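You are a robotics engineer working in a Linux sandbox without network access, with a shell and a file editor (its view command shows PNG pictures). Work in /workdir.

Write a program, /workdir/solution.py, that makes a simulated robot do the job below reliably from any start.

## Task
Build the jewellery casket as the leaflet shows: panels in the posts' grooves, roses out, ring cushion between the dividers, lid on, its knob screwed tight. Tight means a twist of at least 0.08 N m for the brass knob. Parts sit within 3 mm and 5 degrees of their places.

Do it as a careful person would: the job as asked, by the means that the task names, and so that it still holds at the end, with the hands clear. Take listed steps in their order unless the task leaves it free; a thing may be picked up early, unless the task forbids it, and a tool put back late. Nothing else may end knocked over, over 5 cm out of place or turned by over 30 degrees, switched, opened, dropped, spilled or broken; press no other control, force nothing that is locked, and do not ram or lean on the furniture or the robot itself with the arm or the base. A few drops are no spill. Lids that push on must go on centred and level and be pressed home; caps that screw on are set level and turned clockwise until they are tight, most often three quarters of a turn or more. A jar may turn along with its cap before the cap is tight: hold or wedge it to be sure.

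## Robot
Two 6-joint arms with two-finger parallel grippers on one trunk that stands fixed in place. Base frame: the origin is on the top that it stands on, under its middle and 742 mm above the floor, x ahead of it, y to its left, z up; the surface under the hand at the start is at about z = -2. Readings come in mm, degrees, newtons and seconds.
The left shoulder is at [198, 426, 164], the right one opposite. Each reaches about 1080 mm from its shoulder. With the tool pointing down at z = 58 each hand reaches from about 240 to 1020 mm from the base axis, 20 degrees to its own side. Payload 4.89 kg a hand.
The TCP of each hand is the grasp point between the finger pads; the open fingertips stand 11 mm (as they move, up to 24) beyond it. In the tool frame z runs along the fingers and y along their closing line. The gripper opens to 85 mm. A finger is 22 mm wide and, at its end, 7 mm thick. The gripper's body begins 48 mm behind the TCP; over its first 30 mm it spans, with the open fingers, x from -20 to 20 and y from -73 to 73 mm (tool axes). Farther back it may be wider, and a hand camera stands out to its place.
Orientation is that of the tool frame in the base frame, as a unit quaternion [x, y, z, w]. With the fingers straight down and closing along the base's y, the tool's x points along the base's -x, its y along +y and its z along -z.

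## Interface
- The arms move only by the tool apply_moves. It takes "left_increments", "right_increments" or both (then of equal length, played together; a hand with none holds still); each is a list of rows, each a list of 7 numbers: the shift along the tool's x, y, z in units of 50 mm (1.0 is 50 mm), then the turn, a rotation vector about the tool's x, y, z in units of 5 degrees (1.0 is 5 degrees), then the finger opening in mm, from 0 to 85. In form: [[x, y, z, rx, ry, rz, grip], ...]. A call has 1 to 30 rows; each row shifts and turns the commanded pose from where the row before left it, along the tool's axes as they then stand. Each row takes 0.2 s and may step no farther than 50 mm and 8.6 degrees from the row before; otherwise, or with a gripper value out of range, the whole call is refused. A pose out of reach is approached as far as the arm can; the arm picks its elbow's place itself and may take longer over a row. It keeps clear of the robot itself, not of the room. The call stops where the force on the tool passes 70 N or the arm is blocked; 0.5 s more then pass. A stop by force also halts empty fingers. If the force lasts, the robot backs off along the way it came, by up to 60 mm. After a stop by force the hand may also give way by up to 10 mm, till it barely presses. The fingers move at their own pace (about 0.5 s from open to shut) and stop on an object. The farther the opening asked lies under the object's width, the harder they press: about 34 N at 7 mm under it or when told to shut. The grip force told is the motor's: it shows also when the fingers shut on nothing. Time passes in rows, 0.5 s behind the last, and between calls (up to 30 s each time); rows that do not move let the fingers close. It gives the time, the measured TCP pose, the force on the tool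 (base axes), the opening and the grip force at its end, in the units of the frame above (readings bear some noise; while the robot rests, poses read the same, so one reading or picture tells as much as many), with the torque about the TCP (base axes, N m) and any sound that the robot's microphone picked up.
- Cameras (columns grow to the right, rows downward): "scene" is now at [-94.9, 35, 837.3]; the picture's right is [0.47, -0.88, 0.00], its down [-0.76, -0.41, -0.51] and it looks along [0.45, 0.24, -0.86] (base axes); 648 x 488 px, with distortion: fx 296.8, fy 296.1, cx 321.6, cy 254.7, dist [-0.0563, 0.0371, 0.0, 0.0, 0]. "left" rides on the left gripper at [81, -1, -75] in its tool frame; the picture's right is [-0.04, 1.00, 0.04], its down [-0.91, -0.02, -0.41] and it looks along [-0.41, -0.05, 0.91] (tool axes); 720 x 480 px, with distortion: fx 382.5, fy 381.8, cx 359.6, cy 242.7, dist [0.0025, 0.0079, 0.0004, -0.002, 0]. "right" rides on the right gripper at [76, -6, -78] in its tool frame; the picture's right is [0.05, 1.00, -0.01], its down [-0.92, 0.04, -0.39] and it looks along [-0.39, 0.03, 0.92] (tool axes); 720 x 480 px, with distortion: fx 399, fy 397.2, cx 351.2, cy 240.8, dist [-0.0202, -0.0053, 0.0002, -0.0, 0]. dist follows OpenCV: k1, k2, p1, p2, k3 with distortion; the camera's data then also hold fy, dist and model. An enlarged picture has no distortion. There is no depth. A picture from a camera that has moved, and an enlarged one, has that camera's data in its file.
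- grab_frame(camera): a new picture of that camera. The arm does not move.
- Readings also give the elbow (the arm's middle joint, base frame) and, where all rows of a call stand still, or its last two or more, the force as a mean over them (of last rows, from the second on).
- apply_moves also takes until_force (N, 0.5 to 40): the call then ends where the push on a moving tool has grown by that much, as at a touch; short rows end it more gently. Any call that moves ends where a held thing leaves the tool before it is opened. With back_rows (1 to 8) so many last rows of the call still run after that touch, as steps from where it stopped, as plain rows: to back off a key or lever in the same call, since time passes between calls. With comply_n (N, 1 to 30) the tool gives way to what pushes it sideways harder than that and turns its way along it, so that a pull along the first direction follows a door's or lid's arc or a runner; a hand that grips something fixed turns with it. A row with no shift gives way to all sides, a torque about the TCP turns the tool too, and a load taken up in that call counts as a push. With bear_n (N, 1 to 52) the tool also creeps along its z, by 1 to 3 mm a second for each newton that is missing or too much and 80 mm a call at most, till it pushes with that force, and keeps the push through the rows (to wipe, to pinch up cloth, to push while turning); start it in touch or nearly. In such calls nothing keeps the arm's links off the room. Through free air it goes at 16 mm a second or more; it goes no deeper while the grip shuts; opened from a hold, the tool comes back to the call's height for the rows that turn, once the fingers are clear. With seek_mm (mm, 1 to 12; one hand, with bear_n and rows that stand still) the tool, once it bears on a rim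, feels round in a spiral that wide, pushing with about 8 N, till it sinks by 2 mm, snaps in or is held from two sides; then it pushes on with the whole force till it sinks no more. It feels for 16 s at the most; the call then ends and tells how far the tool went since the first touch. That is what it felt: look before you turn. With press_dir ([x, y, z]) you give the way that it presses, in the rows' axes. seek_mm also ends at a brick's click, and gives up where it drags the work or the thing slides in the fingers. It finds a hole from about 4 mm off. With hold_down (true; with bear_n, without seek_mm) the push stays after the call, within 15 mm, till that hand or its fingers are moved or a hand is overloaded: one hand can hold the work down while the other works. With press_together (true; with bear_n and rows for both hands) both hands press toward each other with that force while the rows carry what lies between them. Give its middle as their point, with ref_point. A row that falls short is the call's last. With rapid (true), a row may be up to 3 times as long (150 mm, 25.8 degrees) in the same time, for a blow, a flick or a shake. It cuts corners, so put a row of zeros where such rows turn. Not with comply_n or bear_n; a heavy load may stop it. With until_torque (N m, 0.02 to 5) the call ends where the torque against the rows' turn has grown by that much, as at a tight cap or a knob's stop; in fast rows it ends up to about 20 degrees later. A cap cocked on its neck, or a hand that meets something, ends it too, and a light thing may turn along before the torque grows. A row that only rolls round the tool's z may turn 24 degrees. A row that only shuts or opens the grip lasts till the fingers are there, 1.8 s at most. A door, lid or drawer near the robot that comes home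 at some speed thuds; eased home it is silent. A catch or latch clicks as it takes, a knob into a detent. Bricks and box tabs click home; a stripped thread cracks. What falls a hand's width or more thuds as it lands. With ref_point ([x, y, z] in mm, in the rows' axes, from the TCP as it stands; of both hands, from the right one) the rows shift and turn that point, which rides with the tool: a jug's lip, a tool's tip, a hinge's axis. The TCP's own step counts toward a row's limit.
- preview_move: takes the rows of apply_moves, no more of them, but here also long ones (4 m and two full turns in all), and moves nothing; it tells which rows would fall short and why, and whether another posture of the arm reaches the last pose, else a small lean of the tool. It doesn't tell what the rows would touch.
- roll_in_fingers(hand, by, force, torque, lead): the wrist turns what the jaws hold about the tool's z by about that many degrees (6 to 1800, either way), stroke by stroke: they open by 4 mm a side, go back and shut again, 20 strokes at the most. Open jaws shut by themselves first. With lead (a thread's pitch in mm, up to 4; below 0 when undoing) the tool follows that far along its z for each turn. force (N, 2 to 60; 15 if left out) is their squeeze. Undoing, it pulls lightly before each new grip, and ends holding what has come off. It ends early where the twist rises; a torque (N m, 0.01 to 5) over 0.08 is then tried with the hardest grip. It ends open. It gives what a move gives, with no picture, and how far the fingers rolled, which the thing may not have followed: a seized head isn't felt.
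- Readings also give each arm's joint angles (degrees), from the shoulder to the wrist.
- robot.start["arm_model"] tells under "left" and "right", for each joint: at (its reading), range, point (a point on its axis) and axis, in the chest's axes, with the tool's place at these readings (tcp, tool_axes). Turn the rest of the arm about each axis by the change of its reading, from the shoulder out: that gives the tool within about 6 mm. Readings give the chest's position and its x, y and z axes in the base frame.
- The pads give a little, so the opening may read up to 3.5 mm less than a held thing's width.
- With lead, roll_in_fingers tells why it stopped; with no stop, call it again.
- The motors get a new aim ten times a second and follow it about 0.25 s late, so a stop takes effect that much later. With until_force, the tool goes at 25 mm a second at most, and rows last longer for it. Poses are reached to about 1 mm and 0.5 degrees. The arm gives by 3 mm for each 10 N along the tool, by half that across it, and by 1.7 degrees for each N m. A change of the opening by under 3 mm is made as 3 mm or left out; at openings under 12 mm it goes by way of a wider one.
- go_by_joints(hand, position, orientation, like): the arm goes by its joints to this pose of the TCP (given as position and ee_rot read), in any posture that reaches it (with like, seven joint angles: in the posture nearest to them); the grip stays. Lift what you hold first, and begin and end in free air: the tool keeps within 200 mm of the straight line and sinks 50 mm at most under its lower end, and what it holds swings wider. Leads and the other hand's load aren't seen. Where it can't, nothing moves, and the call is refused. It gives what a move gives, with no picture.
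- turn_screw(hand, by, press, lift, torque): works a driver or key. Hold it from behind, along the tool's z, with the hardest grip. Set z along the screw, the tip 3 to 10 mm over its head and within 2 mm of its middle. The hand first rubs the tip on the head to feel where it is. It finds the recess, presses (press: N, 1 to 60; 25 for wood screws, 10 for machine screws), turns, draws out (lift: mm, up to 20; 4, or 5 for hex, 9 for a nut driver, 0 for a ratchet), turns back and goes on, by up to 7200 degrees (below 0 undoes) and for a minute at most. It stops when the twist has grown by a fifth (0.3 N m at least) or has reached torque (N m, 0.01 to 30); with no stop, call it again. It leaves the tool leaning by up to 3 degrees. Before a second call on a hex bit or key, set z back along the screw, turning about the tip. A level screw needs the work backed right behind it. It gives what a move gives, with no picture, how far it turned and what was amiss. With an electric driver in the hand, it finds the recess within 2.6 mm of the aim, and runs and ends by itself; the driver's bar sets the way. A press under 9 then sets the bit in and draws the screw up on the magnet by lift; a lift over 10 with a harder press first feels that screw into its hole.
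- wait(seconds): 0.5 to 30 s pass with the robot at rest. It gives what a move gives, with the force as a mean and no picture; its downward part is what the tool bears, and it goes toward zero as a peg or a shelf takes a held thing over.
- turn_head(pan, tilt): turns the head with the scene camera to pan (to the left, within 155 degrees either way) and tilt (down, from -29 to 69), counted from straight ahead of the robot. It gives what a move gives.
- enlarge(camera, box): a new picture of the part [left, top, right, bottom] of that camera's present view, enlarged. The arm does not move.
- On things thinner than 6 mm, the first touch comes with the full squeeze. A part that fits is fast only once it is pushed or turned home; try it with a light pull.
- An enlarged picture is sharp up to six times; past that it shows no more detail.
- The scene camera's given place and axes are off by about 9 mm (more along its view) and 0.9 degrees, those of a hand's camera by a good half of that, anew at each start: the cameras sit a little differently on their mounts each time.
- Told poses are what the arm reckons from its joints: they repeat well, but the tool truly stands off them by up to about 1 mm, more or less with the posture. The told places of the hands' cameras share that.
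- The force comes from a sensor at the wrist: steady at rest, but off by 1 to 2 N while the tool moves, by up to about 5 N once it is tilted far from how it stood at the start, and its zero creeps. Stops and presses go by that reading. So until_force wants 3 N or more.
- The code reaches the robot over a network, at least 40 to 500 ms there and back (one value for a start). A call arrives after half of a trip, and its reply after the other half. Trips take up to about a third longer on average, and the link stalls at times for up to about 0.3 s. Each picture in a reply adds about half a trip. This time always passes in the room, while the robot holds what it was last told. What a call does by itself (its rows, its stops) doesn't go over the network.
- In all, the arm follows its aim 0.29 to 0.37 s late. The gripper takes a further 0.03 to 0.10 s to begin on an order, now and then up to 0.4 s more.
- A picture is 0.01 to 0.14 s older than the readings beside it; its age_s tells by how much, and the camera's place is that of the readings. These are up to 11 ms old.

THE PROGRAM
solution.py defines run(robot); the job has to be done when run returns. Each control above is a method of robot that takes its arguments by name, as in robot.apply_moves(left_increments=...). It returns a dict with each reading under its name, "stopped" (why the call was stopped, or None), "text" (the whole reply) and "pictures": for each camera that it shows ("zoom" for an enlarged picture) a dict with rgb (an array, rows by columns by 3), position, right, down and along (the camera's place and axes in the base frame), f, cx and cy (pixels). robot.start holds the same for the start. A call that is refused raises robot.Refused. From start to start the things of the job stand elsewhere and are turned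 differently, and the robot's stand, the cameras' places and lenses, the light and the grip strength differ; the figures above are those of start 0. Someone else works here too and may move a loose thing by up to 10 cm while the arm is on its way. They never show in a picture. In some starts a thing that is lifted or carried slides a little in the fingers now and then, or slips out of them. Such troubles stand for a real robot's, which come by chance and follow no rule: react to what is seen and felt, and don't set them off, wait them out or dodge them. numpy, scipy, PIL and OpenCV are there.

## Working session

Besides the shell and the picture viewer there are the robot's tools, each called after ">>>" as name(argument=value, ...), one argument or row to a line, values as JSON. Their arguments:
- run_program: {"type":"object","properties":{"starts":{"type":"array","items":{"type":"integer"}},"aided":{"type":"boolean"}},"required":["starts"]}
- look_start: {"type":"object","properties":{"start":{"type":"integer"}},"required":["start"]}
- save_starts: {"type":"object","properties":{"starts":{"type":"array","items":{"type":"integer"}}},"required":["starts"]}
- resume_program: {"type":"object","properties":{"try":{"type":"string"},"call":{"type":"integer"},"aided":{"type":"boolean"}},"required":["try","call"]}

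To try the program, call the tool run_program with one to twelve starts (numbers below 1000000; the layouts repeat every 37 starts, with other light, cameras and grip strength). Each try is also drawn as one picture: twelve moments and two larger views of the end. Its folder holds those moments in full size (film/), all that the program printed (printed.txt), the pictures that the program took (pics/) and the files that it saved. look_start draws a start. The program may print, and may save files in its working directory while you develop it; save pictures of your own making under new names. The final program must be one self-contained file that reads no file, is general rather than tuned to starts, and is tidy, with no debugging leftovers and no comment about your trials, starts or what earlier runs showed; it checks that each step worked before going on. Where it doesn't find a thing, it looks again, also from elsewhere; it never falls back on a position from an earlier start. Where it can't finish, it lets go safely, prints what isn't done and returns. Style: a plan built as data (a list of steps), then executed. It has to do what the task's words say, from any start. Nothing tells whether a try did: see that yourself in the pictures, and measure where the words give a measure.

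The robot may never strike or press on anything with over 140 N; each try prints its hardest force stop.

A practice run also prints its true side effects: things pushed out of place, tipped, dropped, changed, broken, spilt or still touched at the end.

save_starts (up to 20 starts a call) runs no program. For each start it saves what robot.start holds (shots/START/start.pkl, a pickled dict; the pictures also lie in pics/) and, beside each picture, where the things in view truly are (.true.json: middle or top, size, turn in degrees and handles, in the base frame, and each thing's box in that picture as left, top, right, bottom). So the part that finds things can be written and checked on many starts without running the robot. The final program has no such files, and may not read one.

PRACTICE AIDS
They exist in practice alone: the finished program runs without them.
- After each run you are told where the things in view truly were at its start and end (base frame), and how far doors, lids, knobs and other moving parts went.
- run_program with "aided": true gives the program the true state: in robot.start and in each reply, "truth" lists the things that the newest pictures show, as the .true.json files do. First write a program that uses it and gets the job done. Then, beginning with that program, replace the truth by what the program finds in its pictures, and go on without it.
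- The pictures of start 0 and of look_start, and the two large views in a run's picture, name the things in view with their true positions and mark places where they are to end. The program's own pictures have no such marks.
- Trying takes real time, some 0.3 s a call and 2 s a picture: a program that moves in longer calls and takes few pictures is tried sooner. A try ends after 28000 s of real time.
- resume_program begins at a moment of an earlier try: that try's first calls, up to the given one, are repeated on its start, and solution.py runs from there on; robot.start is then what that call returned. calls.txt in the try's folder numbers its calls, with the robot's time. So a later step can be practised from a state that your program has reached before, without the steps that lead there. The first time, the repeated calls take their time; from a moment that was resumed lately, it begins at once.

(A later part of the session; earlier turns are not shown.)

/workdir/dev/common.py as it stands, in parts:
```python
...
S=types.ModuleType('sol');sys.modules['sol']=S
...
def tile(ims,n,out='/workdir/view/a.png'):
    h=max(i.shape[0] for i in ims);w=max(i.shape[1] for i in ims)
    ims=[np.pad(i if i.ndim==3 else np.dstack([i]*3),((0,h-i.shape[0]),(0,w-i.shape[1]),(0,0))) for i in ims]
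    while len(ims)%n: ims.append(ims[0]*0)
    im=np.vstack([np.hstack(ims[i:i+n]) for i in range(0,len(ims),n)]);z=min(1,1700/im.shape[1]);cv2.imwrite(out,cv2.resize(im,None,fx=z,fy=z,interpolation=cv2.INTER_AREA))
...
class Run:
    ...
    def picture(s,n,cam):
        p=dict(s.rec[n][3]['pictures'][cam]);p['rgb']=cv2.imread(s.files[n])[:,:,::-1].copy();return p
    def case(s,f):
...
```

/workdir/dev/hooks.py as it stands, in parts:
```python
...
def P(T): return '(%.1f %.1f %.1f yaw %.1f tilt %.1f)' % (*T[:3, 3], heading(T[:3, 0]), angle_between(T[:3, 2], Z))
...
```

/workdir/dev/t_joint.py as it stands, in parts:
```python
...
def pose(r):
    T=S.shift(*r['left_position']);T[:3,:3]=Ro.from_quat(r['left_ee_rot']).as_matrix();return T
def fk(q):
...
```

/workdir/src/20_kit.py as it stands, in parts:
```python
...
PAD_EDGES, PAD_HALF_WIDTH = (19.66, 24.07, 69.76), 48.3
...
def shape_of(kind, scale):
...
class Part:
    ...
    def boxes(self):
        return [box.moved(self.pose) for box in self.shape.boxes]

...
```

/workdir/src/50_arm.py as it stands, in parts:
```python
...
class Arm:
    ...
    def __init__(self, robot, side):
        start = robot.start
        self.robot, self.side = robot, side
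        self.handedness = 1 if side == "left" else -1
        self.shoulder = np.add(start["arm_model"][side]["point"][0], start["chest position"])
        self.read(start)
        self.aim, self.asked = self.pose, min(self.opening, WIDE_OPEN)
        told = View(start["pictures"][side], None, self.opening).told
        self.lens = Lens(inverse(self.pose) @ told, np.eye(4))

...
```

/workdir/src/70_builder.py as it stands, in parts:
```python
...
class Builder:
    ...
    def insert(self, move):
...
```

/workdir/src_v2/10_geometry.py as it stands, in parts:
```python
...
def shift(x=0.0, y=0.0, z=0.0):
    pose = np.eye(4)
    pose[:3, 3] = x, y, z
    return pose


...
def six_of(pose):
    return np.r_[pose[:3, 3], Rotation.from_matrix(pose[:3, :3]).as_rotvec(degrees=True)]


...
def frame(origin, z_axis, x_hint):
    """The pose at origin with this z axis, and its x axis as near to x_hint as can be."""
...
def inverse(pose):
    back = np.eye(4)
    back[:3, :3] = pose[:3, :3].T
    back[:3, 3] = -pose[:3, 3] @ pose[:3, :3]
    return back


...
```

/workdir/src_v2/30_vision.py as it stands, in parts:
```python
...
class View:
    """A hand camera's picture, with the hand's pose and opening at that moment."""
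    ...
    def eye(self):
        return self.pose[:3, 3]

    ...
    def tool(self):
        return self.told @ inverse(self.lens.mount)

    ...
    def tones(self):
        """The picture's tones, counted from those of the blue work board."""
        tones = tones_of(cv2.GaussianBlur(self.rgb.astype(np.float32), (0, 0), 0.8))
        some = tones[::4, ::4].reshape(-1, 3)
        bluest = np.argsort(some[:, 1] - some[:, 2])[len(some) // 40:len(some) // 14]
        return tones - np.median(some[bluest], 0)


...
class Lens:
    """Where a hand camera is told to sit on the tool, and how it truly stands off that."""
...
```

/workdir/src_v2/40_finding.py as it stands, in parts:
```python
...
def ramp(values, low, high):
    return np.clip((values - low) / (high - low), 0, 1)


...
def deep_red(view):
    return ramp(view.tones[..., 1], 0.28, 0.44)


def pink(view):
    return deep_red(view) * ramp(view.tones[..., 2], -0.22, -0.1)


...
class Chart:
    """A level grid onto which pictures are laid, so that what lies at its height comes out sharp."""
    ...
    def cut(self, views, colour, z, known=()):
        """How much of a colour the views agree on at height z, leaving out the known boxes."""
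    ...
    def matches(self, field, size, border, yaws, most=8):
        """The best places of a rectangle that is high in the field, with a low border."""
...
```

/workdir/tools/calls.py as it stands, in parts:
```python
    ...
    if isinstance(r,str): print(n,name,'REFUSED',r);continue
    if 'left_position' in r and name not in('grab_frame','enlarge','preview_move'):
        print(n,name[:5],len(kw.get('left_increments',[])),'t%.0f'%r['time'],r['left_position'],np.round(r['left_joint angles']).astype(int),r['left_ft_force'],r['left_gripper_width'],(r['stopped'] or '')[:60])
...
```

View /workdir/view/a.png

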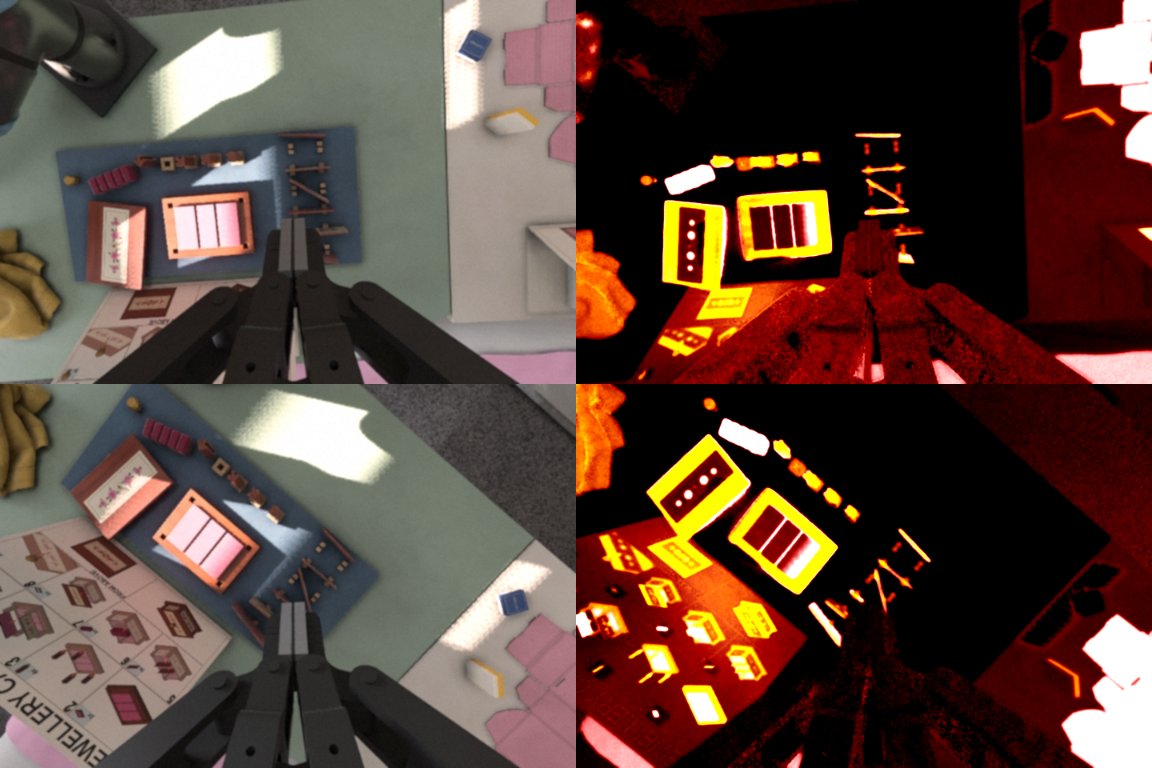

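>>> save_starts(
  starts=[37,39,40,41,42,44,48,54,57,63,65,81,85,91,102,118,122,139,1000,5001],
)

```text
shots/37: start.pkl, pics/000_scene.true.json, pics/000_right.true.json, pics/000_left.true.json
shots/39: start.pkl, pics/000_scene.true.json, pics/000_right.true.json, pics/000_left.true.json
shots/40: start.pkl, pics/000_scene.true.json, pics/000_right.true.json, pics/000_left.true.json
shots/41: start.pkl, 
shots/42: start.pkl, pics/000_scene.true.json, pics/000_right.true.json, pics/000_left.true.json
shots/44: start.pkl, pics/000_scene.true.json, pics/000_right.true.json, pics/000_left.true.json
shots/48: start.pkl, pics/000_scene.true.json, pics/000_right.true.json, pics/000_left.true.json
shots/54: start.pkl, pics/000_scene.true.json, pics/000_right.true.json, pics/000_left.true.json
shots/57: start.pkl, pics/000_scene.true.json, pics/000_right.true.json, pics/000_left.true.json
shots/63: start.pkl, pics/000_scene.true.json, pics/000_right.true.json, pics/000_left.true.json
shots/65: start.pkl, pics/000_scene.true.json, pics/000_right.true.json, pics/000_left.true.json
shots/81: start.pkl, pics/000_scene.true.json, pics/000_right.true.json, pics/000_left.true.json
shots/85: start.pkl, 
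shots/91: start.pkl, pics/000_scene.true.json, pics/000_right.true.json, pics/000_left.true.json
shots/102: start.pkl, pics/000_scene.true.json, pics/000_right.true.json, pics/000_left.true.json
shots/118: start.pkl, pics/000_scene.true.json, pics/000_right.true.json, pics/000_left.true.json
shots/122: start.pkl, pics/000_scene.true.json, pics/000_right.true.json, pics/000_left.true.json
shots/139: start.pkl, pics/000_scene.true.json, pics/000_right.true.json, pics/000_left.true.json
shots/1000: start.pkl, pics/000_scene.true.json, pics/000_right.true.json, pics/000_left.true.json
shots/5001: start.pkl, pics/000_scene.true.json, pics/000_right.true.json, pics/000_left.true.json
```

```bash
cd /workdir && python - <<'E'
import json,glob,os
def load(s):
    seen={}
    for f in glob.glob(f'/workdir/shots/{s}/pics/*.true.json'):
        d=json.load(open(f))
        for t in (d if isinstance(d,list) else d.get('things',d)):
            k=[x for x in t if 'mid' in x or 'cent' in x or 'pos' in x]
            if k: seen[(t['name'],tuple(t[k[0]]))]=t
    return seen
print(list(load(0).values())[0])
for s in (7,44,81,118,11,48,85,122,28,65,102,139,0,37,2,39):
    d=load(s);print(s,[(k[0][:8],*map(int,k[1])) for k in sorted(d) if any(w in k[0] for w in('post','knob','cushion','plinth'))])
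E
```

```text
{'name': 'corner post', 'centre': [342.0, 489.0, 38.0], 'size': [18.0, 18.0, 62.0], 'yaw': 52.0, 'tilt': 0, 'foot_top_z': [7.0, 69.0], 'box': [60, 299, 114, 346]}
7 [('brass kn', 225, 147, 19), ('casket p', 491, 281, 18), ('corner p', 283, 312, 36), ('corner p', 339, 379, 16), ('corner p', 413, 396, 37), ('corner p', 422, 438, 36), ('ring cus', 257, 223, 21)]
44 [('brass kn', 225, 147, 19), ('casket p', 491, 281, 18), ('corner p', 283, 312, 36), ('corner p', 339, 379, 16), ('corner p', 413, 396, 37), ('corner p', 422, 438, 36), ('ring cus', 257, 223, 21)]
81 [('brass kn', 225, 147, 19), ('casket p', 491, 281, 18), ('corner p', 283, 312, 36), ('corner p', 339, 379, 16), ('corner p', 413, 396, 37), ('corner p', 422, 438, 36), ('ring cus', 257, 223, 21)]
118 [('brass kn', 225, 147, 19), ('casket p', 491, 281, 18), ('corner p', 283, 312, 36), ('corner p', 339, 379, 16), ('corner p', 413, 396, 37), ('corner p', 422, 438, 36), ('ring cus', 257, 223, 21)]
11 [('brass kn', 152, 171, 18), ('casket p', 422, 264, 17), ('corner p', 254, 302, 34), ('corner p', 313, 346, 35), ('corner p', 371, 407, 30), ('corner p', 415, 449, 34), ('ring cus', 225, 204, 20)]
48 [('brass kn', 152, 171, 18), ('casket p', 422, 264, 17), ('corner p', 254, 302, 34), ('corner p', 313, 346, 35), ('corner p', 371, 407, 30), ('corner p', 415, 449, 34), ('ring cus', 225, 204, 20)]
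85 []
122 [('brass kn', 152, 171, 18), ('casket p', 422, 264, 17), ('corner p', 254, 302, 34), ('corner p', 313, 346, 35), ('corner p', 371, 407, 30), ('corner p', 415, 449, 34), ('ring cus', 225, 204, 20)]
28 [('brass kn', 109, 116, 13), ('casket p', 399, 237, 12), ('corner p', 251, 270, 31), ('corner p', 296, 325, 30), ('corner p', 359, 407, 30), ('corner p', 363, 346, 9), ('ring cus', 203, 159, 15)]
65 [('brass kn', 109, 116, 13), ('casket p', 399, 237, 12), ('corner p', 251, 270, 31), ('corner p', 296, 325, 30), ('corner p', 359, 407, 30), ('corner p', 363, 346, 9), ('ring cus', 203, 159, 15)]
102 [('brass kn', 109, 116, 13), ('casket p', 399, 236, 12), ('corner p', 251, 270, 31), ('corner p', 296, 325, 30), ('corner p', 359, 407, 30), ('corner p', 363, 346, 9), ('ring cus', 203, 159, 15)]
139 [('brass kn', 109, 116, 13), ('casket p', 399, 237, 12), ('corner p', 251, 270, 31), ('corner p', 296, 325, 30), ('corner p', 359, 407, 30), ('corner p', 363, 346, 9), ('ring cus', 203, 159, 15)]
0 [('brass kn', 158, 167, 20), ('casket p', 425, 321, 19), ('corner p', 265, 352, 39), ('corner p', 297, 392, 39), ('corner p', 330, 432, 39), ('corner p', 342, 489, 38), ('ring cus', 197, 246, 22)]
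37 [('brass kn', 158, 167, 20), ('casket p', 425, 321, 19), ('corner p', 265, 352, 39), ('corner p', 297, 392, 39), ('corner p', 330, 432, 39), ('corner p', 342, 489, 38), ('ring cus', 197, 246, 22)]
2 [('brass kn', 157, 184, 21), ('casket p', 428, 303, 20), ('corner p', 234, 300, 37), ('corner p', 312, 378, 38), ('corner p', 345, 414, 38), ('corner p', 410, 531, 37), ('ring cus', 191, 256, 22)]
39 [('brass kn', 157, 184, 21), ('casket p', 428, 303, 20), ('corner p', 234, 300, 37), ('corner p', 312, 378, 38), ('corner p', 345, 414, 38), ('corner p', 410, 531, 37), ('ring cus', 191, 256, 22)]
```

```bash
cd /workdir && cat > dev/t_board.py <<'E'
from common import *
import os
ims=[]
def blue(v): return S.ramp(v.tones[...,2]-v.tones[...,1],-.26,-.14)
def wood(v): return S.deep_red(v)-S.pink(v)
for d in sorted(glob.glob('runs/01[13]*')+glob.glob('runs/009*')+['runs/010_start6','runs/007_start7']):
    name=os.path.basename(d);R=Run(name);n=min(R.files)
    st=R.rec[0][3];p=st['pictures']['left'];tool=S.shift(*st['left_position']);tool[:3,:3]=S.Rotation.from_quat(st['left_ee_rot']).as_matrix()
    v=S.View(R.picture(n,'left'),S.Lens(S.inverse(tool)@S.frame(p['position'],p['along'],p['right']),np.eye(4)),0)
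    ch=S.Chart(S.shift(*v.eye[:2],4.5),(1300,1300),8.)
    t=time.time();f=ch.cut([v],blue,0)
    sb,board=ch.matches(f,np.multiply(S.BOARD,.97),24,range(-90,90,2),1)[0]
    c2=S.Chart(board,(330,330),2.)
    f2=c2.cut([v],wood,20)
    sp,pl=c2.matches(-f2,np.multiply((S.PAD_EDGES[2],S.PAD_HALF_WIDTH),2*.97),15,range(-10,11,2),1)[0]
    c3=S.Chart(board,(780,420),3.);P=S.Part('plinth',S.shape_of('plinth',.97),pl)
    f3=c3.cut([v],wood,23,P.boxes());sl,lid=c3.matches(-f3,np.multiply(S.INLAY,.97),9,range(0,180,3),1)[0]
    print(name,'%.2f %.2f %.2f'%(sb,sp,sl),S.six_of(S.inverse(board)@pl)[[0,1,5]],(S.inverse(board)@lid)[:2,3],round(time.time()-t,1))
    ims.append((np.dstack([f,f*.5,ch.cut([v],wood,20)])*255).astype(np.uint8))
tile(ims,9)
E
python dev/t_board.py
```

```text
Traceback (most recent call last):
  File "/workdir/dev/t_board.py", line 7, in <module>
    name=os.path.basename(d);R=Run(name);n=min(R.files)
                               ~~~^^^^^^
  File "/workdir/dev/common.py", line 34, in __init__
    s.dir='/workdir/runs/'+name;s.rec={r[0]:r for r in loadall(s.dir+'/rec.pkl')}
                                                       ~~~~~~~^^^^^^^^^^^^^^^^^^
  File "/workdir/dev/common.py", line 28, in loadall
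    out=[];f=open(path,'rb')
             ~~~~^^^^^^^^^^^
FileNotFoundError: [Errno 2] No such file or directory: '/workdir/runs/007_start7/rec.pkl'
```

View /workdir/view/a.png

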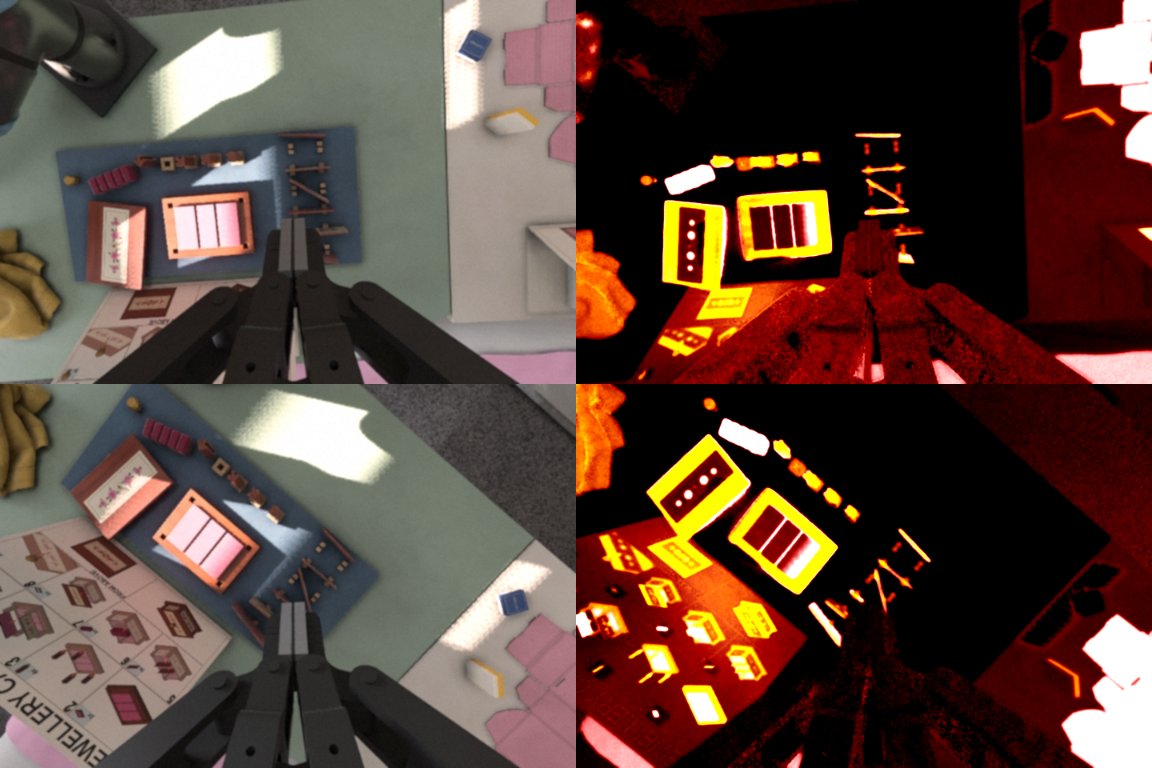

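```bash
cd /workdir && sed -i "s/,'runs\/007_start7'//" dev/t_board.py && python dev/t_board.py
```

```text
009_start0 0.35 0.52 0.49 [-123.  -45.   -4.] [-360.  -72.] 0.3
009_start13 0.49 0.91 0.85 [  3. -37.   0.] [-207.  -39.] 0.3
009_start14 0.41 0.75 0.75 [-47. -41.   0.] [-276.  -81.] 0.3
009_start9 0.42 0.73 0.81 [ -7. -39.   0.] [-222.  -63.] 0.3
010_start6 0.45 0.84 0.77 [ -9. -41.   0.] [-237.  -72.] 0.3
011_start0 0.35 0.52 0.49 [-123.  -45.   -4.] [-360.  -72.] 0.3
011_start10 0.39 0.63 0.58 [-113.  -39.    0.] [-336.  -75.] 0.3
011_start2 0.38 0.84 0.83 [  1. -37.   0.] [-216.  -63.] 0.3
011_start3 0.55 0.91 0.84 [ -3. -39.   0.] [-213.  -63.] 0.3
011_start4 0.35 0.81 0.74 [-41. -43.   0.] [-258.  -75.] 0.3
011_start5 0.55 0.94 0.79 [ -1. -35.   0.] [-216.  -72.] 0.3
011_start8 0.52 0.83 0.79 [ -1. -37.  -2.] [-204.  -66.] 0.3
013_start11 0.44 0.61 0.64 [ -1. -41.   2.] [-207.  -78.] 0.3
013_start12 0.45 0.57 0.74 [  3. -43.  -4.] [-198.  -66.] 0.3
013_start15 0.43 0.47 0.79 [ -9. -53.  -4.] [-234.  -63.] 0.3
013_start16 0.41 0.85 0.83 [ -7. -39.   0.] [-228.  -63.] 0.3
013_start17 0.48 0.89 0.83 [  3. -41.   0.] [-198.  -66.] 0.3
013_start18 0.49 0.84 0.84 [  3. -39.   0.] [-207.  -63.] 0.3
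013_start19 0.42 0.89 0.84 [ -3. -49.  -2.] [-222.  -66.] 0.3
013_start20 0.50 0.78 0.84 [ -1. -39.   0.] [-219.  -69.] 0.3
013_start21 0.55 0.94 0.84 [  1. -37.   0.] [-210.  -51.] 0.3
013_start22 0.45 0.73 0.81 [  5. -41.   0.] [-234.  -93.] 0.3
013_start28 0.48 0.71 0.68 [  5. -35.   0.] [-201.  -60.] 0.3
013_start36 0.37 0.33 0.70 [-83. -49.   0.] [-315.  -81.] 0.3
```

View /workdir/view/a.png

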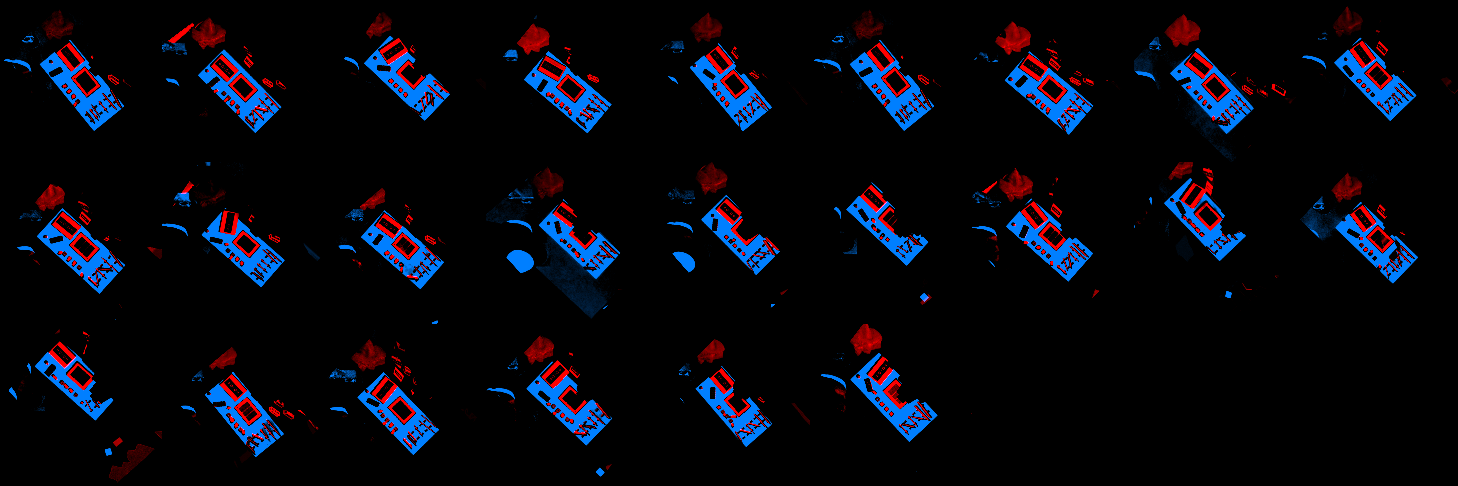

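```bash
cd /workdir && python - <<'E'
import sys;sys.path.insert(0,'dev')
from common import *
for s in (12,15,16,18,19,21,22,36):
    R=Run(f'013_start{s}')
    for n,r in R.rec.items():
        if r[1]=='roll_in_fingers':
            if R.rec[n-1][1]!='roll_in_fingers': print(s,'from',R.rec[n-1][3]['left_position'][2],end=' ')
            print('|',r[3]['left_position'][2],r[3].get('fingers rolled'),r[3].get('strokes'),(r[3]['stopped'] or '')[:200 if s==21 else 10],end=' ')
    print()
R=Run('013_start21');print([k for k in R.rec[925][3]])
E
grep -h "STEP.*knob" runs/013_start{12,18,21}/log.txt
```

```text
12 from 105.6 | 104.1 900.0 7  | 103.4 900.0 7  | 103.7 508.0 6 the twist  
15 from 117.6 | 115.3 900.0 7  | 113.7 900.0 7  | 116.0 523.0 6 the twist  
16 from 113.1 | 111.2 900.0 7  | 110.0 900.0 7  | 109.1 422.0 5 the twist  
18 from 112.4 | 111.8 900.0 7  | 112.0 900.0 7  | 116.3 520.0 6 the twist  
19 from 116.3 | 113.6 900.0 7  | 112.1 900.0 7  | 111.5 576.0 6 the twist  
21 from 113.3 | 113.6 900.0 7  | 122.2 870.0 6 the grip shut on nothing 
22 from 113.4 | 112.4 900.0 7  | 110.3 900.0 7  | 112.1 347.0 5 the twist  
36 from 119.5 | 117.0 900.0 7  | 114.6 900.0 7  | 114.1 704.0 7 the twist  
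['stopped', 'text', 'time', 'left_position', 'left_ee_rot', 'left_ft_force', 'left_mean force', 'left_moment', 'left_gripper_width', 'left_finger_force', 'left_joint angles', 'left_elbow', 'right_position', 'right_ee_rot', 'right_ft_force', 'right_mean force', 'right_moment', 'right_gripper_width', 'right_finger_force', 'right_joint angles', 'right_elbow', 'chest position', 'chest axes', 'head pan, tilt', 'fingers rolled', 'strokes', 'pictures']
[703 949] ==== STEP 13 knob
[715 992] ==== STEP 13 knob
[886 1316] ==== STEP 15 knob
[975 1552] ==== STEP 16 knob
[1022 1604] ==== STEP 17 knob
```

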